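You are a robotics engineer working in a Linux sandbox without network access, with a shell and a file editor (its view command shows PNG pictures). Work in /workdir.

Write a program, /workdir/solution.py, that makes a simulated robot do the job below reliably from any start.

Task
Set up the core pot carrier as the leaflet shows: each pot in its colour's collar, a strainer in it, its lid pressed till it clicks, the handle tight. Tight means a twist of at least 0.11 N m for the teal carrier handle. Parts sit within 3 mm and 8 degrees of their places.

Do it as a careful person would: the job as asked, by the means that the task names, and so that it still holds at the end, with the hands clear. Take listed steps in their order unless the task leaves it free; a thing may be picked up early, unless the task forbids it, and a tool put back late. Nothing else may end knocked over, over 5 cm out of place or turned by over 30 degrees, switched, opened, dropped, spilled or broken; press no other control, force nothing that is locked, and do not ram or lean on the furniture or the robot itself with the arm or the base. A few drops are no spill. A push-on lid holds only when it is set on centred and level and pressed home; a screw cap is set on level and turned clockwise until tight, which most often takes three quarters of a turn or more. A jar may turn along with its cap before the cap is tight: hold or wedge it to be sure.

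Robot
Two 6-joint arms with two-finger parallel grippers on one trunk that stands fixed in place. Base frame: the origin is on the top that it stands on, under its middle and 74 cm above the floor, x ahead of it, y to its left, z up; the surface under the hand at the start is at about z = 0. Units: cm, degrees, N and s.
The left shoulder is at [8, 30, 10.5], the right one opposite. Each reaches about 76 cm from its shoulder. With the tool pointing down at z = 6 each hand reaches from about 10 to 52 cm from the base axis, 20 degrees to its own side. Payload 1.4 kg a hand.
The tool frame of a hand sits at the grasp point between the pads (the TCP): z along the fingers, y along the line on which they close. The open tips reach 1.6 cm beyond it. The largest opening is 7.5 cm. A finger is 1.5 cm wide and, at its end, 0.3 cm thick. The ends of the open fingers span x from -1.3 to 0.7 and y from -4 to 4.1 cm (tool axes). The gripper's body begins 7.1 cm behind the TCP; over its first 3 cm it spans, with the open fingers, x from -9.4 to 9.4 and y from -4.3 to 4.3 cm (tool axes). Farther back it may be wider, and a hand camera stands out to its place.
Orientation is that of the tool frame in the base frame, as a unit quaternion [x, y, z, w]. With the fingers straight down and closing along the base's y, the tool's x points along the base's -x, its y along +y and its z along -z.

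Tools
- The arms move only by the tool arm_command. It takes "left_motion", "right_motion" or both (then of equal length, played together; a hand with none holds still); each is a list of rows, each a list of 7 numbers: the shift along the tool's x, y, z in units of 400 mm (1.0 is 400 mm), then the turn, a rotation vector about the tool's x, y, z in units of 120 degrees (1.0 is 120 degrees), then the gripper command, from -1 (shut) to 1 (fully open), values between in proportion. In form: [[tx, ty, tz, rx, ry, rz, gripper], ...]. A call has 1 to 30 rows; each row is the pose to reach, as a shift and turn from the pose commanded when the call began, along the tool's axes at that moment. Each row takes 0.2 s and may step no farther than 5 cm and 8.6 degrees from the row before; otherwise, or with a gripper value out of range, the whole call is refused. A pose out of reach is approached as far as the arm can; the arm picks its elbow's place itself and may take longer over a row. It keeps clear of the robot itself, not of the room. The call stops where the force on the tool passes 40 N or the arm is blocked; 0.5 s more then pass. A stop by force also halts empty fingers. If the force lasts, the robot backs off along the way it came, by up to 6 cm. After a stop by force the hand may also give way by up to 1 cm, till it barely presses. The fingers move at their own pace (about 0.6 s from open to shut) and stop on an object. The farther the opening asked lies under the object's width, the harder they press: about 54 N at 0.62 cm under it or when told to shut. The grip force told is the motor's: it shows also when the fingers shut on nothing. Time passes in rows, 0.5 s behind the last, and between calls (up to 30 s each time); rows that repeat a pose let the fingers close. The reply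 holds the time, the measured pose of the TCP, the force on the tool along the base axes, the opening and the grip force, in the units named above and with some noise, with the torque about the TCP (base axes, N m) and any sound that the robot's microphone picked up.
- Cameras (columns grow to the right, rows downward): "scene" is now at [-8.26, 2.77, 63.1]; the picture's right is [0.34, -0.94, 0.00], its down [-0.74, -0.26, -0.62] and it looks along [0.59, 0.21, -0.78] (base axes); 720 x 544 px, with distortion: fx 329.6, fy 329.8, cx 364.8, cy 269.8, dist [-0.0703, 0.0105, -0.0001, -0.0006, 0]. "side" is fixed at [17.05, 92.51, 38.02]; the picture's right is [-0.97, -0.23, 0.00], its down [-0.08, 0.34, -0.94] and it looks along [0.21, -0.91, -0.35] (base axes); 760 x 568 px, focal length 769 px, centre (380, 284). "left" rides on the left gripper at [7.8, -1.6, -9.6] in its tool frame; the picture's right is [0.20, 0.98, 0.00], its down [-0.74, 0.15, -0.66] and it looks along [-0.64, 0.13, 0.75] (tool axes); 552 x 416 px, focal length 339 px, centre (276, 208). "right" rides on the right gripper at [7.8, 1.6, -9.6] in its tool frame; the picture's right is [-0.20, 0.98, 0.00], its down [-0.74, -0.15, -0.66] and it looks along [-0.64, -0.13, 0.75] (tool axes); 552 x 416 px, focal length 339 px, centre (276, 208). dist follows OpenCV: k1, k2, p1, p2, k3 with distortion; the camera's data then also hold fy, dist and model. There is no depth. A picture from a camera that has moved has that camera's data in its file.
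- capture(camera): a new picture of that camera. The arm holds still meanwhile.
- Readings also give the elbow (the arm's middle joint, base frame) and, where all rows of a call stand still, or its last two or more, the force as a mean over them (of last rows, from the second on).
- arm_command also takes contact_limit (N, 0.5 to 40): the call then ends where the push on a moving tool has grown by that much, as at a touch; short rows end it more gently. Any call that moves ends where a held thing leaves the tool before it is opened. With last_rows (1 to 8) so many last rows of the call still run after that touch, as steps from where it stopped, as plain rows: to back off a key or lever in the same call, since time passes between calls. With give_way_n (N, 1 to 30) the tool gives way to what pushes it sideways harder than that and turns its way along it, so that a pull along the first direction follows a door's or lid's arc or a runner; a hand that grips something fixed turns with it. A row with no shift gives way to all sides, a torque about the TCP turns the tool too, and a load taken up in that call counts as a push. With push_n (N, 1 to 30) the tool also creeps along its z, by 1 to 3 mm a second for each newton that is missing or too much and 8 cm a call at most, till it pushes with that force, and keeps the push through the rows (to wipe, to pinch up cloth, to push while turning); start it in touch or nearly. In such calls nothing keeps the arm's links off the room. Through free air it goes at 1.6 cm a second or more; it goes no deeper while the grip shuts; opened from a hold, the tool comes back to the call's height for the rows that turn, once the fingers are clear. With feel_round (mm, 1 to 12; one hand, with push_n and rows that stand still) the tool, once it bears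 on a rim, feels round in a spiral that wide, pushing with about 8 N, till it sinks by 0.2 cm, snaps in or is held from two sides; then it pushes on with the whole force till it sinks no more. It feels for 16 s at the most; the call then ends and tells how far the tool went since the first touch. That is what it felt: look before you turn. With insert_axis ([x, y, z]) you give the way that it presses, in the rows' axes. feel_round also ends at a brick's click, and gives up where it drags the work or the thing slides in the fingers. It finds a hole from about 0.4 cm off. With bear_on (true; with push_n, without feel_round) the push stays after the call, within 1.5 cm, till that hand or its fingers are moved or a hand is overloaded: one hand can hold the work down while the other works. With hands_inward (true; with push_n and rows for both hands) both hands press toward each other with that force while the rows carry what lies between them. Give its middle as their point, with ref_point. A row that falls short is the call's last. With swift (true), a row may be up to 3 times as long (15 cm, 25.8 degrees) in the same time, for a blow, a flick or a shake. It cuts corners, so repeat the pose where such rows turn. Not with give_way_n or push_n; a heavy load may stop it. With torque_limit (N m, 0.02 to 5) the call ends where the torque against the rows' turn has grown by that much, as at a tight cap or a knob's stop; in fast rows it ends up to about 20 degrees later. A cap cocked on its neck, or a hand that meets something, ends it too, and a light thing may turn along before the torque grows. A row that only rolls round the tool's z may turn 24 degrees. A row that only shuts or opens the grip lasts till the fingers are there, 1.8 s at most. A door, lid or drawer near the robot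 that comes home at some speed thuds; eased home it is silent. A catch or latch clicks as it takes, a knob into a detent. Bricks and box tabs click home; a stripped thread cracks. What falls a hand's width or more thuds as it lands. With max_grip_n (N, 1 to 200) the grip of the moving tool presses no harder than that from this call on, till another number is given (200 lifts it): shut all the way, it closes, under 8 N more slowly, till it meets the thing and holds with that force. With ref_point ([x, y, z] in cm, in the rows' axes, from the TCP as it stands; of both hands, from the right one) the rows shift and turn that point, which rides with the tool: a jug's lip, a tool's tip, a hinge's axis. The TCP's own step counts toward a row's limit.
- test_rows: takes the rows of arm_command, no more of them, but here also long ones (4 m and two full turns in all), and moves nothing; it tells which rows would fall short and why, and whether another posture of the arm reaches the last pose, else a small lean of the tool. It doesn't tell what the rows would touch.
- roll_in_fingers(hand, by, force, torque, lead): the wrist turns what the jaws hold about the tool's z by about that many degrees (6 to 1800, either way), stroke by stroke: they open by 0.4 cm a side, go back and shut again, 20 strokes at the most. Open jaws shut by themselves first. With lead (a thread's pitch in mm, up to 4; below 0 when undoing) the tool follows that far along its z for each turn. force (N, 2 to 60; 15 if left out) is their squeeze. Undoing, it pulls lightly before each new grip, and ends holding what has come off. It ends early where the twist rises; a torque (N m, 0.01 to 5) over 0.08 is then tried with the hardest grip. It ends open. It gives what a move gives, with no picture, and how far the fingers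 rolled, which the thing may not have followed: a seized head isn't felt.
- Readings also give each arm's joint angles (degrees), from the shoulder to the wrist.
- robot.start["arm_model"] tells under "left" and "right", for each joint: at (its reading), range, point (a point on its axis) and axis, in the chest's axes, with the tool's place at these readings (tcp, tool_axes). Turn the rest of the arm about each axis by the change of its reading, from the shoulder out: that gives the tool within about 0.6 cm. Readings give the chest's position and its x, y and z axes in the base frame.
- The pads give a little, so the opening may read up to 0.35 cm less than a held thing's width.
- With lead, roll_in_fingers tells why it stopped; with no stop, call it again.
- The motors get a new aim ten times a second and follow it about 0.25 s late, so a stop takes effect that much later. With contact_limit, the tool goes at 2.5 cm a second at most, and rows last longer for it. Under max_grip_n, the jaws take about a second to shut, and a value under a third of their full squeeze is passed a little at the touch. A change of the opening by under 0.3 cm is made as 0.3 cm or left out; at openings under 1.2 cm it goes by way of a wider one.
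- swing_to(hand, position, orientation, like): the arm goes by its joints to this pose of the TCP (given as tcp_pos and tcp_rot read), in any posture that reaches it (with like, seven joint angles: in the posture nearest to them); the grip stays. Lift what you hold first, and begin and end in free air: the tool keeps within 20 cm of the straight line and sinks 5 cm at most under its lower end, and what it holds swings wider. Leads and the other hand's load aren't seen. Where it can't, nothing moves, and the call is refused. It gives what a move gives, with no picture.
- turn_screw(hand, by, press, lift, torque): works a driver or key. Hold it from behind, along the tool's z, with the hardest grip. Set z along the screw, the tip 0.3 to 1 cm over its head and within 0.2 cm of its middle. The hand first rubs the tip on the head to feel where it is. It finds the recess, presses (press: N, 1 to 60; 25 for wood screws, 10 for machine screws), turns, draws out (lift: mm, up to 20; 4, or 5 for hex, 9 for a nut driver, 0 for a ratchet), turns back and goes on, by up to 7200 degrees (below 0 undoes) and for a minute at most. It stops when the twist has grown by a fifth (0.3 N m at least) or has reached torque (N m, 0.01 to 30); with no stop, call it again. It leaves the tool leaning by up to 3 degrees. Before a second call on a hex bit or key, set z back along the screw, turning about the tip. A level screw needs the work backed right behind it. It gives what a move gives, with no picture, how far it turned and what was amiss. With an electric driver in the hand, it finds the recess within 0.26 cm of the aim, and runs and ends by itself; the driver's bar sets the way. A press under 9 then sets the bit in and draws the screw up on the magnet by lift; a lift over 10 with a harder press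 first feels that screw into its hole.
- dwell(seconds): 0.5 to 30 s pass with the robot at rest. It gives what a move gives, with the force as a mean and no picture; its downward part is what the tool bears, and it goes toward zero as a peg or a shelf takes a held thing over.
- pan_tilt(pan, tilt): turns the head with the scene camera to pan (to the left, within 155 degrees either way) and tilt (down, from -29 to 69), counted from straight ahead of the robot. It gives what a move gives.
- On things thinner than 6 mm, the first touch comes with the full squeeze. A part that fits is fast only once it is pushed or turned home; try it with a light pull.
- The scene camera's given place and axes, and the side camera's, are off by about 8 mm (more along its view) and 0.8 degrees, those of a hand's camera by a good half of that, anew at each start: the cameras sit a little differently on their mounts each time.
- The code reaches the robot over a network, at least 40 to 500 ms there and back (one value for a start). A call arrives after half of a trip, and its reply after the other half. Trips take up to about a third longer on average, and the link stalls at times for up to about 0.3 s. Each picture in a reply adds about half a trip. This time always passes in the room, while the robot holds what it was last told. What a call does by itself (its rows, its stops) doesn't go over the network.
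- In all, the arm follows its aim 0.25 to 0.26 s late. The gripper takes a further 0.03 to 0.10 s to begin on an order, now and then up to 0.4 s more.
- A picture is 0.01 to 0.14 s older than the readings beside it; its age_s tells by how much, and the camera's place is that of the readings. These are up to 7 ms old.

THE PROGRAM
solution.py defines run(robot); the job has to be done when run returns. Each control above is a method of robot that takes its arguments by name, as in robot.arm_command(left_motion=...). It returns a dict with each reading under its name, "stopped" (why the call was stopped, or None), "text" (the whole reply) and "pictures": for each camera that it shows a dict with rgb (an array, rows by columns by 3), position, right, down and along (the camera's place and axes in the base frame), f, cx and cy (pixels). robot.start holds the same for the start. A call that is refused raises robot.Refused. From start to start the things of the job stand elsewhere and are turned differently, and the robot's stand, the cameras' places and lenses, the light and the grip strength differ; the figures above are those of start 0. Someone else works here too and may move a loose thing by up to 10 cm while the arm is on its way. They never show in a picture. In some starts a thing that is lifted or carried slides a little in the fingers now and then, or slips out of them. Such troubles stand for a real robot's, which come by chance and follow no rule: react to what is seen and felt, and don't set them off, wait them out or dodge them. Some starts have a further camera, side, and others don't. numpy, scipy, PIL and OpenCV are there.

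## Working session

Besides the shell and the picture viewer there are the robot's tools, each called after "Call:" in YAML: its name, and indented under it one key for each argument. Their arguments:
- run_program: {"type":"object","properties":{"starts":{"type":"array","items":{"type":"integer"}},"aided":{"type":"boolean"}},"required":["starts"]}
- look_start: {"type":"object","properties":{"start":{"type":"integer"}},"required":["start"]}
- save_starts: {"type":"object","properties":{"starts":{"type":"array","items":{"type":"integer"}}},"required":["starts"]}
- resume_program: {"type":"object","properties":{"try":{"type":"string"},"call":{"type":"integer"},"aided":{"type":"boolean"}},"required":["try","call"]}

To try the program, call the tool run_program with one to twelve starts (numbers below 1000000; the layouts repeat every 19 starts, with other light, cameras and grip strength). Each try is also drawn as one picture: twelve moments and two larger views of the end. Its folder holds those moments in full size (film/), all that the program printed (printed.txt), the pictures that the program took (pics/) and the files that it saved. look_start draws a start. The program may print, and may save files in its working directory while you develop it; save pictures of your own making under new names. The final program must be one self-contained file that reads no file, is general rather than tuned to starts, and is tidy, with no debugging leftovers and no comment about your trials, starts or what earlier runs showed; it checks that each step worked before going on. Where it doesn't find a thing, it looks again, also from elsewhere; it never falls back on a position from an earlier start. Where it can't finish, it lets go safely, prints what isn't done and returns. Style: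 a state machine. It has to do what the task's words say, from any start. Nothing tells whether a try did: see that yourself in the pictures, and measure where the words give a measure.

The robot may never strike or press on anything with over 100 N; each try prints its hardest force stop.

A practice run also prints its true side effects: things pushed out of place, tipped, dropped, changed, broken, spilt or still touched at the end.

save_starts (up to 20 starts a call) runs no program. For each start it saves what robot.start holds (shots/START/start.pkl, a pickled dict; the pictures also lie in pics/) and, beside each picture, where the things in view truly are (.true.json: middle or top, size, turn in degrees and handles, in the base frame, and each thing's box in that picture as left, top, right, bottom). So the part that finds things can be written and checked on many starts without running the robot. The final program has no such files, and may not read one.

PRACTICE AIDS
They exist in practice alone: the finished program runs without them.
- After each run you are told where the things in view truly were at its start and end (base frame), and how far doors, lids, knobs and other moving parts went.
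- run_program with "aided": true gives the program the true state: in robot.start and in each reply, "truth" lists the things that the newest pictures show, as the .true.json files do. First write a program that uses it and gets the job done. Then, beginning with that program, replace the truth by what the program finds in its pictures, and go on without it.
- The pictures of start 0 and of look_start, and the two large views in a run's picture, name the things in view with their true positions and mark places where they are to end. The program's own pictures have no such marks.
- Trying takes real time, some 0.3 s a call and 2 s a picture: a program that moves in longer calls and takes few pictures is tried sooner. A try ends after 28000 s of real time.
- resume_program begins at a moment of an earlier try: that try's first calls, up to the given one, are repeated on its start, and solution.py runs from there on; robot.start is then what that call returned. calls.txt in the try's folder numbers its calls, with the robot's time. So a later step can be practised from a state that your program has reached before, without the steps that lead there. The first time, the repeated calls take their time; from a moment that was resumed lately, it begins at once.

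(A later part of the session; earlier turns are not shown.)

```bash
cd /workdir && cat src/f_plan.py
```

```text
# ---------------------------------------------------------------------------------------------- planning

LIFT = 4.0  # how high the hand hovers over a place
TIP_HEIGHT = dict(pot=1.5, strainer=2.5, lid=0.7, handle=5.75)  # of the fingertips over an upright part's foot
KNOB_OPENING = 4.0
YAWS = np.arange(0.0, 360, 10)
SEAT_LEANS = {12: 0.0, 6: 0.15, 18: 0.3, 0: 0.5, 24: 1.2}  # leans of the hand, and what each costs
SCREW_LEANS = {0: 0.0, 6: 0.5, 12: 1.0, 20: 2.0}
# The hand's lean as it takes a part and as it leaves it, and what that costs; the part tips by the difference.
SHIFTS = tuple((lean, lean, cost) for lean, cost in {12: 0.0, 4: 0.1, 20: 0.2, 28: 0.6, -12: 0.8, -22: 1.2, 36: 1.5, 42: 2.5}.items())
HANDLE_TURNS = ((38, -52, 0.0), (30, -60, 0.1), (44, -46, 0.1), (-24, 66, 0.5), (-18, 72, 0.8))
PART_TURNS = ((44, -22, 0.0), (-22, 44, 0.0), (38, -20, 0.5), (-18, 40, 0.5))


def hold(height, lean, depth=0.0):
    """The hand's pose in the frame of a part whose axis passes, at a height, depth behind the fingertips."""
    R = pointing(0.0, lean)
    return Pose(R, UP * height - R @ (-0.1, 0, 1.6 - depth))


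def grip_on(part, tilt, lean, turning):
    """The hold on a part that rests with a tilt of 0, 90 or 180 either way, for a hand with that lean."""
    if tilt == 0:
        return hold(TIP_HEIGHT[part.kind], lean)
    if part.kind == "handle" and (turning or abs(tilt) == 90):
        return hold(np.mean(HANDLE[3][1:]), tilt + lean, 0.5)
    return hold(part.height / 2, tilt + lean, 0.3)


def all_round(place):
    return [upright(place, yaw) for yaw in YAWS]


def level_frames(pose, height, tilt):
    """The frames with a level y axis and about that tilt which describe a round part at the pose."""
    if abs(tilt) == 90:
        sense = np.sign(tilt)
        return [Pose(about(2, bearing(sense * pose.axis)) @ about(1, sense * angle_between(pose.axis, UP)), pose.p)]
    foot = pose((0, 0, height / 2)) - UP * height / 2 * np.cos(np.radians(tilt))
    return [Pose(about(2, yaw) @ about(1, tilt), foot) for yaw in YAWS]


def posture(tilt):
    return 90 * int(round(tilt / 90))


class Stance:
    """A pose of the hand, the pose that the part has then, and how awkward that is."""

    def __init__(self, cost, hand=None, part=None):
        self.cost, self.hand, self.part, self.stroke = cost, hand, part, 0.0


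class Move:
    """One arm's taking of a part and setting it down, on the carrier if it has a berth."""

    def __init__(self, part, arm, opening, take, leave, cost, berth=None):
        self.part, self.arm, self.opening, self.take, self.leave, self.berth = part, arm, opening, take, leave, berth
        self.cost, self.tries = cost + take.cost + leave.cost, 0

    @property
    def grip(self):
        """The hand's planned pose in the part's frame."""
        return self.take.part.inverse() @ self.take.hand


def cheapest(options):
    return min((option for option in options if option and np.isfinite(option.cost)), key=lambda option: option.cost, default=None)


class Planner:
    def __init__(self, bench):
        self.bench = bench

    def costs(self, arm, poses, grip, opening, ignore, lift=LIFT):
        """How awkward the grip is on a part at each of the poses, together with the way up from there."""
        R = np.array([pose.R for pose in poses])
        R, p = R @ grip.R, np.array([pose.p for pose in poses]) + R @ grip.p
        low, high = arm.chain.inverse(R, p), arm.chain.inverse(R, p + lift * UP)
        margin = np.minimum(arm.margin(low), arm.margin(high))
        cost, fits = np.full(len(p), np.inf), margin > 2
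        if fits.any():
            gap = np.minimum(*(self.bench.clearance(arm, angles[fits], opening, ignore) for angles in (low, high)))
            cost[fits] = np.where(gap > 0.15, 0.5 / np.clip(gap, 0.15, 3), np.inf) + 5 / np.minimum(margin[fits], 30)
        return cost + 0.3 * (low[:, 5] / 90) ** 2

    def stance(self, arm, poses, grip, opening, ignore, lift=LIFT, extra=0.0):
        """The best way to stand with the grip on a part, which may have any of the poses."""
        cost = self.costs(arm, poses, grip, opening, ignore, lift) + extra
        best = int(np.argmin(cost))
        return Stance(cost[best], poses[best] @ grip, poses[best])

    def taking(self, arm, part, poses, grip):
        """The stance and the opening with which to come down on a part."""
        for spare, extra in ((1.8, 0.0), (1.0, 0.8)):
            stance = self.stance(arm, poses, grip, 2 * part.radius + spare, [part], extra=extra)
            if stance.cost < 3:
                break
        return stance, 2 * part.radius + spare

    def leaving(self, arm, part, grip, berth, foot):
        """The stance in which a part is seated; for the handle, the one that begins the best stroke."""
        below = [part] + [other for other in self.bench.parts if other.berth == berth]
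        if part.kind != "handle":
            return self.stance(arm, all_round(foot), grip, 2 * part.radius + 0.7, below)
        poses = all_round(foot)
        cost, stances = self.costs(arm, poses, grip, KNOB_OPENING, below, 1.3), []
        for steps in (18, 15, 12, 9, 6, 4):
            total = np.mean([np.roll(cost, k) for k in range(steps + 1)], 0) + 12 / steps
            best = int(np.argmin(total))
            stances.append(Stance(total[best], poses[best] @ grip, poses[best]))
            stances[-1].stroke = YAWS[steps]
        return min(stances, key=lambda stance: stance.cost)

    def seating(self, part, pose, berth, foot):
        """The best move of a part that stands at the pose straight to its seat, where its foot is to be."""
        moves = []
        for arm in self.bench.arms:
            for lean, cost in (SCREW_LEANS if part.kind == "handle" else SEAT_LEANS).items():
                grip = grip_on(part, 0, lean, False)
                leave = self.leaving(arm, part, grip, berth, foot)
                if np.isfinite(leave.cost):
                    take, opening = self.taking(arm, part, level_frames(pose, part.height, 0), grip)
                    moves.append(Move(part, arm, opening, take, leave, cost, berth))
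        return cheapest(moves)

    def spots(self, part, count=24):
        """Bare places on the table, well apart, that lie handy for the arm nearest the disc."""
        bench, room = self.bench, max(part.radius, part.height / 2) + 1.5
        free = cv2.distanceTransform(np.uint8(bench.bare), cv2.DIST_L2, 5) * MAP_STEP
        free = np.minimum(free, bench.over_table(bench.grid) - 4)
        for other in bench.parts + [bench.disc]:
            if other.loose and other is not part:
                free = np.minimum(free, span(bench.grid, other.middle()) - max(other.radius, other.height / 2))
        main = min(bench.arms, key=lambda arm: span(arm.chain.base, bench.disc.pose().p))
        score = abs(span(bench.grid, main.chain.base) - 30) / 6 + np.maximum(12 - bench.over_table(bench.grid), 0) / 4
        score += (span(bench.grid, part.middle()) + span(bench.grid, bench.disc.pose().p)) / 30
        score += np.where(free < room, np.inf, 0.8 * np.maximum(room + 2 - free, 0))
        for _ in range(count):
            if np.isfinite(score.min()):
                spot = bench.grid[np.unravel_index(score.argmin(), score.shape)]
                score[span(bench.grid, spot) < 4.5] = np.inf
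                yield spot

    def onward(self, part, spot, tilt, berth, foot):
        """For each yaw, how awkward the next move is of a part that is left on the spot with that tilt."""
        if posture(tilt) == 0:
            move = self.seating(part, upright(spot), berth, foot)
            return move.cost if move else 12.0
        costs = []
        for arm in self.bench.arms:
            for take, leave, cost in HANDLE_TURNS if part.kind == "handle" else PART_TURNS:
                rest = abs(posture(tilt)) * np.sign(leave - take)
                poses = [part.resting(spot, yaw + 180 * (rest * tilt < 0), rest) for yaw in YAWS]
                costs.append(cost + self.costs(arm, poses, grip_on(part, rest, take, True), 2 * part.radius + 1.8, [part]))
        return np.min(costs, 0) + 5.0

    def transfer(self, part, leans, berth, foot):
        """The best move of a part to a bare place, with any of the pairs of leans, from where it can go on."""
        ways, moves, rest = [], [], posture(part.tilt)
        for arm in self.bench.arms:
            for take, leave, cost in leans:
                for tilt in {rest * np.sign(leave - take)} if leave != take else {rest, -rest}:
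                    grip = grip_on(part, tilt, take, leave != take)
                    stance, opening = self.taking(arm, part, level_frames(part.pose(), part.height, tilt), grip)
                    if np.isfinite(stance.cost):
                        ways.append((stance.cost + cost, arm, grip, stance, opening, cost, tilt + take - leave))
        ways = sorted(ways, key=lambda way: way[0])[:5]
        for spot in self.spots(part) if ways else ():
            onward, found = {}, []
            for _, arm, grip, stance, opening, cost, tilt in ways:
                poses = [part.resting(spot, yaw, tilt) for yaw in YAWS]
                if np.isfinite(self.costs(arm, poses, grip, opening, [part]).min()):
                    if posture(tilt) not in onward:
                        onward[posture(tilt)] = self.onward(part, spot, tilt, berth, foot)
                    leave = self.stance(arm, poses, grip, opening, [part], extra=onward[posture(tilt)])
                    found.append(Move(part, arm, opening, stance, leave, cost))
            moves += [cheapest(found)] if cheapest(found) else []
            if len(moves) >= 4 and cheapest(moves).cost < 4 + 2 * len(moves):
                break
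        return cheapest(moves)

    def next_move(self, part, berth, foot):
        """The move that brings a loose part to its seat, or nearer to that."""
        if posture(part.tilt) == 0:
            move, good = self.seating(part, part.pose(), berth, foot), 4.5
        else:
            move, good = self.transfer(part, HANDLE_TURNS if part.kind == "handle" else PART_TURNS, berth, foot), 9.0
        if move and move.cost < good:
            return move
        return cheapest([move, self.transfer(part, SHIFTS, berth, foot)])

    def putting_away(self, arm, part):
        """The stance in which a held part can be left on a bare place, as upright as the hand's hold allows."""
        grip = part.local.inverse()
        lean = np.degrees(np.arctan2(grip.axis[0], -grip.axis[2]))
        for tilt in sorted((0, 90, -90, 180, -180), key=lambda tilt: abs(lean - tilt - 10))[:2]:
            for spot in self.spots(part):
                stance = self.stance(arm, [part.resting(spot, yaw, tilt) for yaw in YAWS], grip, 2 * part.radius + 1.8, [part])
                if np.isfinite(stance.cost):
                    return stance
        return None

    def pressing(self, lid):
        """The move of shut fingertips onto the middle of a lid."""
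        below = [part for part in self.bench.parts if part.berth == lid.berth]
        moves = []
        for arm in self.bench.arms:
            for lean, cost in SEAT_LEANS.items():
                stance = self.stance(arm, all_round(lid.pose().p), hold(lid.height, lean), 0.0, below, 3.0)
                moves.append(Move(lid, arm, 0.0, stance, stance, cost + 1.5 * arm.parked, lid.berth))
        return cheapest(moves)

    def screwing(self, handle):
        """The move of an open hand to the start of a stroke on the handle, once that stands on the carrier."""
        moves = []
        for arm in self.bench.arms:
            for lean, cost in SCREW_LEANS.items():
                stance = self.leaving(arm, handle, grip_on(handle, 0, lean, False), handle.berth, handle.pose().p)
                moves.append(Move(handle, arm, KNOB_OPENING, stance, stance, cost, handle.berth))
        return cheapest(moves)

    def viewpoint(self, arm, target, distance=24, roll=0, lean=10, lowest=12):
        """A pose from which the hand's camera has the target in clear view, a little over the middle of its picture."""
        yaw, leans, away = (a.ravel() for a in np.meshgrid(YAWS, np.arange(-16, 50, 8), distance + np.arange(-4, 22, 4)))
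        R = pointing(yaw, leans)
        p = target - R @ arm.mount.p - away[:, None] * (R @ arm.mount.R @ unit((0, -0.12, 1)))
        p[:, 2] = np.maximum(p[:, 2], lowest)
        angles, sight = arm.chain.inverse(R, p), target - p - R @ arm.mount.p
        ahead = np.sum(unit(sight) * (R @ arm.mount.axis), 1)
        line = target - np.linspace(0, 1, 12)[:, None, None] * sight
        passing = np.min([post.distance(line) for post in self.bench.posts], (0, 1))
        cost = abs(away - distance) / 8 + abs(leans - lean) / 25 + abs(angles[:, 5] - roll) / 50
        cost += 60 * np.maximum(0.95 - ahead, 0) + np.maximum(5 - passing, 0)
        fits = np.flatnonzero((arm.margin(angles) > 4) & (ahead > 0.88) & (passing > 1))
        fits = fits[np.argsort(cost[fits])][:300]
        if not len(fits):
            return None
        gap = self.bench.clearance(arm, angles[fits], WIDE)
        best = fits[np.argmin(cost[fits] + np.where(gap > 1.5, 2 * np.maximum(3 - gap, 0), np.inf))]
        return Pose(R[best], p[best]) if gap.max() > 1.5 else None

    def parking(self, arm):
        """Joint angles with the hand high and swung outward, as far as it stays over the table."""
        for swing in arm.sign * np.arange(72.0, -1, -8):
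            angles = arm.tucked(swing)
            inside = self.bench.over_table(arm.chain.base + 34 * heading(swing)) > 0
            if inside and self.bench.clearance(arm, angles[None], WIDE)[0] > 3:
                break
        return angles

    @staticmethod
    def raised(arm, angles, height):
        """The same pose higher up, drawn in and tipped outward as far as the arm's reach asks."""
        R, p = arm.chain.forward(angles)
        share = np.linspace(0, 1, 11)[:, None]
        options = arm.chain.inverse(turn(0.5 * share * heading(angles[0] - 90)) @ R, p + height * UP - 6 * share * heading(angles[0]))
        margin = arm.margin(options)
        return options[np.argmax(margin > 3)] if margin.max() > 3 else angles

    def route(self, arm, goal, opening):
        """Joint angles along a clear way from where the arm is to the goal's."""
        start = arm.true

        def dense(keys):
            legs = [keys[0][None]]
            for a, b in zip(keys, keys[1:]):
                far = np.linalg.norm(arm.chain.forward(a)[1] - arm.chain.forward(b)[1]) + abs(a - b).max() / 6
                legs.append(np.linspace(a, b, int(far / 1.5) + 2)[1:])
            return np.vstack(legs)

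        ways = [[]] + [[self.raised(arm, start, h), self.raised(arm, goal, h)] for h in (2.5, 5, 9, 14)]
        ways += [[way[0], arm.tucked(start[0]), arm.tucked(goal[0]), way[1]] for way in (ways[1], ways[3])]
        ends = self.bench.clearance(arm, np.array([start, goal]), opening)
        best = (-np.inf, None)
        for way in ways:
            path = dense([start, *way, goal])
            places = arm.chain.forward(path)[1]
            needed = np.minimum(1.8, np.min(ends[:, None] - 0.1 + 0.25 * span(places[[0, -1], None], places), 0))
            spare = np.min(self.bench.clearance(arm, path, opening) - needed)
            if spare > best[0]:
                best = (spare, path)
            if spare >= 0:
                break
        return best[1]
```

```bash
cd /workdir && sed -n 1,280p src/g_job.py
```

```text
# ---------------------------------------------------------------------------------------------- the job

CENTRE = "centre"
STEPS = [(kind, colour) for kind in SHAPES for colour in COLOURS] + [("handle", CENTRE)]
GRIP = dict(pot=14.0, strainer=14.0, lid=14.0, handle=32.0)  # N
# Heights of a part's foot: as it arrives over the carrier, as it enters its seat, and as it is let go.
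HOVER = dict(pot=5.0, strainer=6.9, lid=7.3, handle=6.3)
ENTRY = dict(pot=COLLAR_TOP, strainer=POT_RIM, lid=POT_RIM, handle=STUD_TOP)
LET_GO = dict(pot=SEAT["pot"], strainer=2.25, lid=3.85, handle=1.6)
ENTERED = dict(pot=1.8, strainer=3.85, lid=4.55, handle=1.97)  # a foot under this height is in its seat
PRESS_LIMIT = 33.0  # N
SNUG, TIGHT = 0.09, 0.19  # N m over the drag of the thread and the wrist
MOST_TURNS = 12
VIEWS = (dict(), dict(roll=55, lean=5), dict(roll=-55, lean=25))
MOST_TRIES, MOST_LOOKS, MOST_TROUBLES = 16, 18, 20


class Job:
    """The state machine: each state is a method that gives the next state."""

    def __init__(self, robot):
        self.bench = Bench(robot)
        self.planner = Planner(self.bench)
        self.link, self.arms, self.disc = self.bench.link, self.bench.arms, self.bench.disc
        self.part = self.move = self.lessons = self.unseen = None
        self.looks = self.troubles = self.clicks = self.turns = 0
        self.drags, self.verified = [0.06], False

    def run(self):
        state = self.survey
        while state:
            try:
                state = state()
            except (Stopped, self.link.robot.Refused):
                self.troubles += 1
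                state = self.recover if self.troubles < MOST_TROUBLES else self.finish if self.troubles < MOST_TROUBLES + 3 else None
        for kind, berth in self.pending():
            print(f"Not done: {kind} ({berth})")

    # ---- helpers

    def pending(self):
        """The leaflet's steps that are still to do, in their order."""
        parts = [self.bench.seated(*step) for step in STEPS]
        return [step for step, part in zip(STEPS, parts) if not (part and part.fast)]

    def arms_near(self, place):
        return sorted(self.arms, key=lambda arm: span(arm.chain.base, place))

    def park(self, arm):
        if not arm.parked:
            arm.follow(self.planner.route(arm, arm.park, arm.opening))

    def travel(self, arm, pose, opening=None):
        for other in self.arms:
            if other is not arm:
                self.park(other)
        path = self.planner.route(arm, arm.angles_for(pose), max(arm.opening, opening or 0))
        arm.follow(path, opening=opening, rest=1)

    def inspect(self, target, arms=None, **how):
        """Looks at a place with the camera of the first arm that can, and takes in all that it shows."""
        for arm in arms or self.arms_near(target):
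            pose = self.planner.viewpoint(arm, target, **how)
            if pose:
                self.travel(arm, pose, None if arm.held else WIDE)
                view = self.bench.look(arm.camera, fingers=arm.fingers_seen < 3 and not arm.held)
                self.bench.sweep(view)
                return view
        return None

    def overview(self, target):
        for arm in self.arms:
            self.park(arm)
        sight = target - self.bench.scene.pose().p
        tilt = np.degrees(np.arctan2(-sight[2], span(sight, 0 * UP)))
        self.link.call("pan_tilt", pan=float(np.clip(bearing(sight), -90, 90)), tilt=float(np.clip(tilt, 40, 68)))
        self.link.call("dwell", seconds=0.5)
        view = self.bench.look(self.bench.scene)
        self.bench.chart(view)
        self.bench.sweep(view)

    def seat_of(self, kind, berth, height):
        """The place, at a height, on the axis that a part of the kind is to have."""
        if berth == CENTRE:
            return at_height(self.disc.pose().p, height)
        pot = self.bench.seated("pot", berth)
        return at_height(pot.pose().p if pot and kind != "pot" else self.disc.pose()(collar_offset(berth)), height)

    def hand_for(self, foot, axis=UP):
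        """The hand's pose, turned as planned, that holds the part along the axis with its foot at that place."""
        R, local = self.move.leave.hand.R, self.part.local
        R = turn_onto(R @ local.axis, axis) @ R
        return Pose(R, foot - R @ local.p)

    def over_seat(self, height):
        foot = self.seat_of(self.part.kind, self.move.berth, height)
        return self.move.arm.tipped(self.hand_for(foot), foot)

    def off_seat(self, part):
        return span(part.pose().p, self.seat_of(part.kind, part.berth or self.move.berth, 0))

    def taking_stance(self):
        """The planned hold on the part where it is now believed to be, or None if that no longer suits."""
        move, part, planned = self.move, self.part, self.move.take.part
        tilt = posture(np.degrees(np.arctan2(-planned.R[2, 0], planned.R[2, 2])))
        if not part.known or span(part.pose().p, planned.p) > 1.5 or angle_between(part.pose().axis, planned.axis) > 30:
            return None
        frame = max(level_frames(part.pose(), part.height, tilt), key=lambda frame: np.trace(frame.R.T @ planned.R))
        stance = self.planner.stance(move.arm, [frame], move.grip, move.opening, [part])
        return stance if np.isfinite(stance.cost) else None

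    def watch_carrier(self, view, berth):
        found = self.bench.find_disc(view)
        for part in self.bench.parts:
            guide = part.kind == "lid" if berth == CENTRE else part.kind == "pot" and part.berth == berth
            if found and guide and part.berth and part is not self.part:
                self.bench.confirm(view, part)
        return found

    def watch(self):
        """Looks at the held part, which may have slid, and at where it is to go; tells whether both were seen."""
        bench, part, view = self.bench, self.part, self.bench.look(self.move.arm.camera)
        slide = spread((0.35, 0.02, 0.8), (1, 8, 1), 0.8 * UP - part.local.p)
        bench.belief.loosen(part.slot, 0.004 * slide)
        found = not self.move.berth or self.watch_carrier(view, self.move.berth)
        return bench.recover(view, part, slide) and found

    def jostle(self, share=1.0):
        """Allows for the carrier having been nudged."""
        self.bench.belief.loosen(self.disc.slot, share ** 2 * spread((0.04, 0.04, 0), (0, 0, 0.4)))

    def let_go(self, opening, parent, local, doubt):
        self.move.arm.held = None
        self.part.put(parent, local, doubt)
        self.move.arm.jaws(opening)

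    def sits_well(self, part):
        return (self.off_seat(part) < 0.35 and part.tilt < 12
                and part.pose().p[2] < SEAT[part.kind] + dict(pot=0.45, strainer=0.6, lid=0.75, handle=0.75)[part.kind])

    def unseat(self, part, seen):
        """Takes a part on the carrier for a loose one again."""
        self.bench.belief.attach(part, None)
        part.berth, part.fast, part.home, part.known, part.vague = None, False, False, seen, not seen
        self.bench.refill()

    def twisted(self):
        """How far the hand has turned clockwise since the stroke began."""
        move = self.move
        return float((bearing(move.leave.hand.R[:, 1]) - bearing(move.arm.hand.R[:, 1]) + 90) % 360 - 90)

    def twist(self, angle, push, **options):
        """Swings the hand about the carrier's axis to that angle of the stroke, aiming push cm lower."""
        arm, start, pivot = self.move.arm, self.move.leave.hand, self.disc.pose().p
        R = about(2, -np.linspace(self.twisted(), angle, 25))
        arm.follow(arm.chain.inverse(R @ start.R, pivot + R @ (start.p - pivot) - push * UP), spin=7.5, **options)

    # ---- states

    def survey(self):
        """Clears the view and finds the table and what is on it."""
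        bench = self.bench
        if not len(bench.places):
            view = bench.view(self.link.robot.start["pictures"]["scene"], bench.scene)
            bench.chart(view)
            bench.sweep(view)
        for arm in self.arms:
            arm.follow(np.linspace(arm.true, self.planner.raised(arm, arm.true, 3), 4), opening=WIDE)
            arm.follow(np.linspace(arm.true, arm.tucked(arm.true[0]), 8))
            arm.park = self.planner.parking(arm)
        places = [35 * heading(angle) for angle in (0.0, 40.0, -40.0)]
        for place in [self.disc.pose().p] * self.disc.known + places:
            self.overview(place)
            if self.disc.known:
                return self.choose
        for place in places:
            self.inspect(place, distance=34, lowest=18)
            if self.disc.known:
                return self.choose
        return self.finish

    def calibrate(self):
        """Shows the disc to each hand's camera from several sides, which tells where the hands truly are."""
        if self.lessons is None:
            views = (dict(distance=30, lowest=15),) + VIEWS[1:]
            self.lessons = [(arm, how) for arm in self.arms_near(self.disc.pose().p)[::-1] for how in views]
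        arm, how = self.lessons.pop(0)
        self.inspect(self.disc.middle(), [arm], **how)
        return self.choose

    def choose(self):
        """Picks the next part and plans its move."""
        bench, pending = self.bench, self.pending()
        if not self.disc.known:
            return self.survey
        if self.lessons != []:
            return self.calibrate
        if not pending:
            return self.finish if self.verified else self.verify
        kind = pending[0][0]
        berths = [berth for other, berth in pending if other == kind]
        parts = [part for part in bench.parts if part.kind == kind and not part.fast]
        if max(part.tries for part in parts) > MOST_TRIES:
            return self.finish
        self.part = next((part for part in parts if part.berth), None)
        if self.part:
            self.part.tries += 1
            return self.check
        self.part = min(parts, key=lambda part: (part.known, not part.vague))
        if not any(part.known for part in parts) or (self.part.vague and not self.part.known and self.looks < 4):
            return self.search
        base = self.arms_near(self.disc.pose().p)[0].chain.base
        part = self.part = min((part for part in parts if part.known), key=lambda part: span(part.middle(), base) + 20 * part.stuck
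                               - 30 * (span(part.middle(), self.disc.pose().p) < DISC_RADIUS + 1 or part.vague))
        part.tries += 1
        berth = part.colour or max(berths, key=lambda berth: span(self.seat_of(kind, berth, 0), base))
        self.move = None if part.vague else self.planner.next_move(part, berth, self.seat_of(kind, berth, LET_GO[kind]))
        return self.approach if self.move else self.examine

    def search(self):
        """Takes one more look for a missing part, where it most likely is and hasn't been looked for."""
        bench, part = self.bench, self.part
        if self.looks % (MOST_LOOKS // 2) == 0:
            self.unseen = bench.usable.copy()
        self.looks += 1
        part.vague |= self.looks > 4
        near = np.exp(-0.5 * (span(bench.grid, part.middle()) / 8) ** 2) * part.pose().p.any()
        odds = self.unseen * (np.where(bench.bare, 0.15, 1.0) + 20 * near)
        odds = cv2.GaussianBlur(np.float32(odds), (0, 0), 6 / MAP_STEP) * self.unseen
        target = bench.grid[np.unravel_index(odds.argmax(), odds.shape)]
        if self.looks % 4 == 2:
            self.overview(target)
        else:
            view = self.inspect(target, distance=28, lowest=14, **VIEWS[self.looks // 4 % 3])
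            self.unseen &= span(bench.grid, target) > 5
            if view:
                shown = view.sample(cv2.erode(view.clear, np.ones((41, 41), np.uint8), borderValue=0), view.project(bench.grid)) > 0.5
                self.unseen &= ~(shown & (span(bench.grid, view.pose.p) < 30))
        return self.choose if self.looks < MOST_LOOKS or part.known else self.finish

    def examine(self):
        """Looks closely at a part whose posture is unsure or for which no move was found."""
        part = self.part
        part.stuck += not part.vague
        self.inspect(part.middle(), distance=22, lowest=10, **VIEWS[(part.tries - 1) % 3])
        return self.choose

    def approach(self):
        """Hovers over the part and checks that it is still there and can be reached."""
        move, bench = self.move, self.bench
        self.travel(move.arm, move.take.hand.shifted(LIFT * UP), move.opening)
        view = bench.look(move.arm.camera)
        if self.part not in bench.sweep(view):
            return self.examine if self.part.known else self.choose
        return self.grasp if self.taking_stance() else self.choose

    def grasp(self):
        move, bench, part, arm = self.move, self.bench, self.part, self.move.arm
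        arm.glide(self.taking_stance().hand, 1.2)
        view = bench.look(arm.camera)
        if bench.recover(view, part, spread((0.4, 0.4, 0.05), 1), 0.45) or bench.in_view(view, part) < 0.4:
            arm.jaws(0, max_grip_n=GRIP[part.kind])
            if -0.6 < arm.opening - 2 * part.radius < 0.3:
                bench.belief.attach(part, arm)
                slope = np.degrees(np.arctan2(part.local.axis[0], part.local.axis[2]))
                part.local = Pose(about(1, slope), part.local.p * (1, 0, 1))
                bench.belief.loosen(part.slot, spread(0.02, (0.3, 0.7, 0.3)), (1, 0, 1, 0, 1, 0))
                arm.held, self.looks, self.clicks = part, 0, self.link.clicks
                arm.rise(LIFT)
                return self.carry if move.berth else self.set_down
            arm.jaws(move.opening)
        arm.rise(LIFT)
        part.vague = True
        return self.examine

    def set_down(self):
        """Leaves the held part on a bare place."""
        move, bench, part, arm = self.move, self.bench, self.part, self.move.arm
        rest = move.leave.part
```

```bash
cd /workdir && sed -n 281,520p src/g_job.py; cat build.py; cat dev/z_debug.py; cat tmp/ed1.py
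```

```text
        high = rest.p + LIFT * UP
        self.travel(arm, arm.tipped(self.hand_for(high, rest.axis), high))
        self.watch()
        arm.glide(self.hand_for(rest.p + 0.8 * UP, rest.axis), 1.0)
        self.watch()
        arm.glide(self.hand_for(rest.p, rest.axis), 0.3)
        middle, tilt = at_height(part.middle(), 0), angle_between(rest.axis, UP)
        doubt = spread((0.3, 0.3, 0.01), 0.02) if posture(tilt) != 90 else spread((0.5, 0.5, 0.1), 4)
        self.let_go(move.opening, None, part.resting(middle, bearing(rest.axis), posture(tilt)), doubt)
        arm.rise(LIFT)
        bench.find_again(bench.look(arm.camera), part)
        part.vague = not part.known
        return self.choose

    def put_away(self):
        """Finds a bare place for a held part that can't be seated as it is held."""
        move = self.move
        move.berth, move.leave = None, self.planner.putting_away(move.arm, self.part)
        return self.set_down if move.leave else self.finish

    def carry(self):
        """Brings the held part over its seat."""
        move, part, arm = self.move, self.part, self.move.arm
        move.tries += 1
        foot = self.seat_of(part.kind, move.berth, LET_GO[part.kind])
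        move.leave = self.planner.leaving(arm, part, part.local.inverse(), move.berth, foot)
        if not np.isfinite(move.leave.cost) or move.tries > 4:
            return self.put_away
        self.travel(arm, self.over_seat(HOVER[part.kind]))
        if not self.watch():
            if not self.inspect(self.disc.middle(), [arm], distance=30, lowest=15) or move.tries > 1:
                self.overview(self.disc.pose().p)
            return self.carry
        return self.align if self.off_seat(part) < 1.5 and part.pose().p[2] > HOVER[part.kind] - 1.5 else self.carry

    def align(self):
        """Lowers the held part in steps, by sight, to just over its seat."""
        part, arm = self.part, self.move.arm
        for gap in (1.3, 0.45, 0.3, 0.3):
            arm.glide(self.over_seat(ENTRY[part.kind] + gap), 0.8)
            if not self.watch() or self.off_seat(part) > 1.0:
                arm.rise(HOVER[part.kind] - ENTRY[part.kind] - gap)
                return self.carry
            if gap < 1 and self.off_seat(part) < 0.07:
                break
        return self.insert

    def insert(self):
        """Lowers the part into its seat; where it bears on a rim, it is moved round in a small spiral."""
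        part, arm = self.part, self.move.arm
        goal = self.over_seat(LET_GO[part.kind])
        arm.glide(goal, 0.4)
        if arm.hand.p[2] > goal.p[2] + 0.35 and part.kind != "lid":
            turns = np.linspace(0, 2, 17)
            spiral = heading(360 * turns) * 0.14 * turns[:, None] + 0.3 * UP
            arm.follow(arm.chain.inverse(np.tile(goal.R, (len(turns) + 1, 1, 1)), goal.p + np.vstack([spiral, 0 * UP])), 0.25, rest=1)
            self.jostle(4)
        self.jostle()
        if arm.hand.p[2] < goal.p[2] + (0.7 if part.kind == "lid" else 0.35):
            self.watch()
            if self.off_seat(part) < 0.35 and part.pose().p[2] < ENTERED[part.kind]:
                return self.release
        arm.glide(self.over_seat(HOVER[part.kind]), 0.8)
        return self.carry

    def release(self):
        part, arm, berth = self.part, self.move.arm, self.move.berth
        local = upright(at_height(self.disc.pose().inverse()(self.seat_of(part.kind, berth, 0)), SEAT[part.kind]))
        part.berth = berth
        self.bench.refill()
        if part.kind == "handle":
            arm.held, self.move.leave.hand, self.turns = None, arm.hand, 0
            part.put(self.disc, upright(at_height(local.p, part.pose().p[2])), spread((0.03, 0.03, 0.1), 1))
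            return self.screw
        part.home = self.link.clicks > self.clicks
        self.let_go(2 * part.radius + 0.7, self.disc, local, spread((0.06, 0.06, 0.3), 2))
        arm.rise(LIFT)
        return self.check

    def check(self):
        """Makes sure by sight that a part which was left on the carrier sits in its seat."""
        bench, part = self.bench, self.part
        arm = min(self.arms, key=lambda arm: span(arm.hand.p, part.middle()))
        seen = False
        for how in (None,) * bool(span(arm.hand.p, part.middle()) < 3) + VIEWS:
            view = bench.look(arm.camera) if how is None else self.inspect(part.middle(), **how)
            if view and self.watch_carrier(view, part.berth) and bench.recover(view, part, spread((0.4, 0.4, 0.9), (10, 10, 1))):
                if self.sits_well(part):
                    part.home &= bool(part.pose().p[2] < SEAT[part.kind] + 0.3)
                    part.fast = part.home or part.kind in ("pot", "strainer")
                    return self.choose if part.fast else self.press if part.kind == "lid" else self.reach
                if seen:
                    break
                seen = True
        self.unseat(part, seen)
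        return self.choose

    def press(self):
        """Presses on the middle of a lid with shut fingertips, harder and harder, till it clicks."""
        lid = self.part
        move = self.move = self.planner.pressing(lid)
        if not move:
            return self.finish
        arm = move.arm
        self.travel(arm, move.take.hand.shifted(1.5 * UP), 0.0)
        view = self.bench.look(arm.camera)
        if not self.watch_carrier(view, lid.berth) or span(lid.pose().p, move.take.part.p) > 1:
            return self.choose
        top = move.take.hand.shifted(lid.pose().p - move.take.part.p)
        arm.glide(top.shifted(0.15 * UP), 0.6)
        idle, self.clicks = arm.force[2], self.link.clicks
        for depth in np.arange(0.7, 4.0, 0.35):
            arm.glide(top.shifted(-depth * UP), 0.2)
            if self.link.clicks > self.clicks or arm.force[2] - idle > PRESS_LIMIT:
                break
        arm.glide(top.shifted(0.3 * UP), 0.6, rest=0)
        arm.glide(top.shifted(3.0 * UP), 1.2)
        self.jostle()
        if self.link.clicks == self.clicks:
            lid.stuck += 1
            if lid.stuck % 2 == 0:
                self.unseat(lid, True)
            return self.choose
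        lid.fast = lid.home = True
        lid.put(self.disc, upright(at_height(lid.local.p, SEAT["lid"])), spread((0.05, 0.05, 0.03), 0.5))
        return self.choose

    def reach(self):
        """Brings an open hand down round the knob of the handle that stands on the carrier."""
        handle = self.part
        move = self.move = self.planner.screwing(handle)
        if not move or self.turns > MOST_TURNS:
            return self.finish
        self.travel(move.arm, move.take.hand.shifted(3.0 * UP), KNOB_OPENING)
        view = self.bench.look(move.arm.camera)
        if not (self.watch_carrier(view, CENTRE) and self.bench.confirm(view, handle)) or span(handle.pose().p, move.take.part.p) > 1:
            return self.choose
        move.arm.glide(move.take.hand.shifted(handle.pose().p - move.take.part.p), 1.0)
        return self.seize

    def seize(self):
        """Centres the open fingers on the knob, by sight, and grips it."""
        bench, move, handle, arm = self.bench, self.move, self.part, self.move.arm
        self.jostle(5)
        bench.belief.loosen(handle.slot, spread((0.01, 0.01, 0.06), 0.3))
        view = bench.look(arm.camera)
        if self.watch_carrier(view, CENTRE) and bench.confirm(view, handle) and self.sits_well(handle):
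            move.leave.hand = Pose(move.leave.part.R, handle.pose().p) @ move.grip
            arm.glide(move.leave.hand, 0.5)
            arm.jaws(0, max_grip_n=GRIP["handle"] if self.turns < 0.7 * MOST_TURNS else 200)
            if -0.6 < arm.opening - 2 * handle.radius < 0.3:
                return self.screw
            arm.jaws(KNOB_OPENING)
        arm.rise(LIFT)
        return self.choose

    def screw(self):
        """One clockwise stroke, which ends early where the twist rises."""
        try:
            self.twist(self.move.leave.stroke, 0.9, torque_limit=SNUG)
        except Stopped:
            return self.tighten
        self.drags.append(self.move.arm.torque[2])
        return self.regrip

    def tighten(self):
        """Turns on in small steps, bearing down so that the disc stays put, till the twist is enough."""
        begun = self.twisted()
        for angle in np.arange(begun + 3, min(begun + 50, self.move.leave.stroke + 3), 6):
            self.twist(angle, 1.5, rest=2)
            if self.move.arm.torque[2] - np.median(self.drags) > TIGHT:
                self.part.home = True
                break
        return self.regrip

    def regrip(self):
        """Lets go of the knob, and swings back for the next stroke if one is needed."""
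        arm = self.move.arm
        self.turns += max(self.twisted(), self.move.leave.stroke / 2) / 360
        self.twist(self.twisted(), 0.0, rest=1)
        arm.jaws(KNOB_OPENING)
        if self.part.home or self.turns > MOST_TURNS:
            self.jostle(8)
            arm.rise(LIFT)
            return self.check
        self.twist(0.0, 0.0, rest=1)
        return self.seize

    def verify(self):
        """Looks the finished carrier over; a lid or the handle that doesn't show in its place is checked anew."""
        doubted = [part for part in self.bench.parts if part.kind in ("lid", "handle")]
        self.verified = True
        for how in VIEWS:
            view = doubted and self.inspect(self.disc.middle(), distance=28, lowest=15, **how)
            if view:
                doubted = [part for part in doubted if not (self.bench.confirm(view, part) and self.sits_well(part))]
        for part in doubted:
            part.fast = False
        return self.choose

    def recover(self):
        """After a stopped move: notes a part that was lost, and gets the hands clear."""
        bench = self.bench
        self.jostle(10)
        for arm in self.arms:
            part = arm.held
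            if part and arm.empty:
                arm.held = None
                part.put(None, upright(at_height(part.middle(), 0)), ANYWHERE)
                part.known, part.vague, self.looks = False, True, 0
            elif not part and arm.grip == -1 and arm.opening > 0.5:
                arm.jaws(arm.opening + 1.0)
            if not arm.parked:
                arm.rise(3.0)
        if self.move and self.move.arm.held:
            return self.carry if self.move.berth else self.put_away
        return self.choose

    def finish(self):
        """Sets down what is still held and takes the hands away."""
        for arm in self.arms:
            if arm.held:
                stance = self.planner.putting_away(arm, arm.held)
                if stance:
                    self.travel(arm, stance.hand.shifted(LIFT * UP))
                    arm.glide(stance.hand, 0.6)
                arm.held = None
            if arm.grip == -1 and arm.opening > 0.5:
                arm.jaws(arm.opening + 1.2)
                arm.rise(LIFT)
            self.park(arm)
        return None


def run(robot):
    Job(robot).run()
import glob,sys
parts=[open(f).read().rstrip()+'\n' for f in sorted(glob.glob('/workdir/src/[a-y]_*.py'))]
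for extra in sys.argv[1:]: parts.append(open('/workdir/dev/'+extra+'.py').read())
open('/workdir/solution.py','w').write('\n\n'.join(parts))
# ---- debug layer
import pickle as _pk, time as _tm, traceback as _tb, re as _re
np.set_printoptions(precision=2,suppress=True,linewidth=200)
_OUT=open(globals().get('NOTES','notes.txt'),'w'); _LOG=[]; _S=dict(t=0,pic=0,truth=None,n=0)
def say(*a): print(*a,file=_OUT,flush=True)
def _strip(r):
    r=dict(r); r['pictures']={k:{a:b for a,b in p.items() if a!='rgb'} for k,p in r.get('pictures',{}).items()}; return r
_call=Link.call
def _c(self,control,**kw):
    if not _LOG: _LOG.append(('start',{},self.robot.start))
    try: r=_call(self,control,**kw)
    except Exception as e:
        say('   REFUSED',control,repr(e)[:200]); _LOG.append((control,kw,repr(e))); raise
    _S['n']+=1; _LOG.append((control,kw,_strip(r))); _S['t']=r.get('time_s',_S['t'])
    if control=='capture': _S['pic']+=1; _S['truth']=r.get('truth'); say('  #%d pic %d %s'%(_S['n'],_S['pic'],kw['camera']))
    elif control=='test_rows':
        if 'short' in r['text']: say('  #%d test'%_S['n'],r['text'][:160])
    else:
        side='left' if 'left_motion' in kw or kw.get('hand')=='left' else 'right'; a=self.arms[side=='right']
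        extra=[l for l in r['text'].split('\n') if not _re.match(r'\s*(time_s|left_|right_|chest|head|truth|left joints|right joints)',l)]
        say('  #%d t%.1f %s %s n%d'%(_S['n'],_S['t'],control[:3],side[0],len(kw.get(side+'_motion',[]))),a.hand.p,'F',a.force,'Tz',r[side+'_torque'][2],'w',a.opening,'g',r[side+'_grip_force'],r['stopped'] or '',r.get('heard') or '',' '.join(extra)[:260])
    return r
Link.call=_c
_conf=Bench.confirm; _meas=Bench.measure
def _m(self,view,thing,start=None):
    f=_meas(self,view,thing,start); _S['fit']=f; _S['step']=f.pose.step_from(thing.pose()); return f
Bench.measure=_m
def _cf(self,view,thing,start=None,least=0.5):
    ok=_conf(self,view,thing,start,least); f=_S['fit']; st=_S['step']
    job=_S.get('job'); mv=job and job.move
    if (view.camera is not self.scene) and (thing is self.disc or (mv and thing is mv.part) or thing.parent is not None or not ok or f.surprise>15):
        say('      %s %s sup %.2f/%d chi %.0f'%('ok ' if ok else 'BAD',thing,f.support,f.count,f.surprise),'step',st[:3],np.degrees(st[3:]).round(1),'at',thing.pose().p,'tilt %.1f'%angle_between(thing.pose().axis,UP),*(('loc',thing.local.p) if thing.parent else ()),*(('miss',(thing.pose().p-job.seat_of(thing.kind,mv.berth,0))[:2]) if mv and mv.berth and thing is mv.arm.held else ()))
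    return ok
Bench.confirm=_cf
def _wrap(name):
    fn=getattr(Job,name)
    def w(self):
        _S['job']=self; mv=self.move
        say('%s t%.0f'%(name.upper(),_S['t']),*((mv.part,mv.arm.side,'->',mv.berth or mv.leave.part.p,'cost %.1f'%mv.cost,'take',mv.arm.chain.inverse(mv.take.hand.R,mv.take.hand.p).round(0),'lean %.0f'%angle_between(mv.take.hand.axis,-UP),'leave',mv.arm.chain.inverse(mv.leave.hand.R,mv.leave.hand.p).round(0)) if name=='approach' else (self.part,)))
        t=_tm.process_time(); r=fn(self)
        if _tm.process_time()-t>3: say('   cpu %.1f'%(_tm.process_time()-t))
        if name=='calibrate':
            for a in self.arms: say('   ',a.side,a.errors[:6],a.errors[12:16],'base',a.errors[16:],np.sqrt(np.diag(a.belief.P)[a.slot[:6]]),'mount',a.camera.local.step_from(a.mount)[:3],a.fingers_seen)
            say('   known',[str(p) for p in self.bench.parts if not p.known])
        return r
    w.__name__=name; setattr(Job,name,w)
import inspect as _ins
_names=list(Job.__dict__)
for _n in _names[_names.index('survey'):]:
    if _ins.isfunction(Job.__dict__[_n]) and Job.__dict__[_n].__code__.co_argcount==1 and _n not in('watch',): _wrap(_n)
_run=run
def run(robot):
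    try: _run(robot)
    except BaseException:
        say(_tb.format_exc()); print(_tb.format_exc()[-150:])
    finally:
        if 'NOTES' not in globals(): _pk.dump(_LOG,open('log.pkl','wb'))
        say('END t%.0f'%_S['t'])
# ---- checkpoints
import io as _io, zlib as _zl, base64 as _b64
def _dumps(job):
    G=globals()
    class P(_pk.Pickler):
        def persistent_id(s,o):
            if isinstance(o,type) and G.get(o.__name__) is o and o.__name__!='Rotation': return ('cls',o.__name__)
            if o is job.link.robot: return ('robot',0)
            if o is job.bench.grid: return ('grid',0)
    f=_io.BytesIO(); P(f).dump(job); return _zl.compress(f.getvalue())
def _loads(b,robot):
    G=globals()
    class U(_pk.Unpickler):
        def persistent_load(s,i): return G[i[1]] if i[0]=='cls' else robot if i[0]=='robot' else level_grid((25,0),90,MAP_STEP)
    return U(_io.BytesIO(_zl.decompress(b))).load()
import re
def sub(f,a,b,n=1):
    s=open(f).read(); assert s.count(a)>=1,(f,a); assert n!=1 or s.count(a)==1,(f,a,s.count(a)); open(f,'w').write(s.replace(a,b))
V,D,B,P,J=['/workdir/src/'+x+'.py' for x in('b_vision','d_arm','e_bench','f_plan','g_job')]
```

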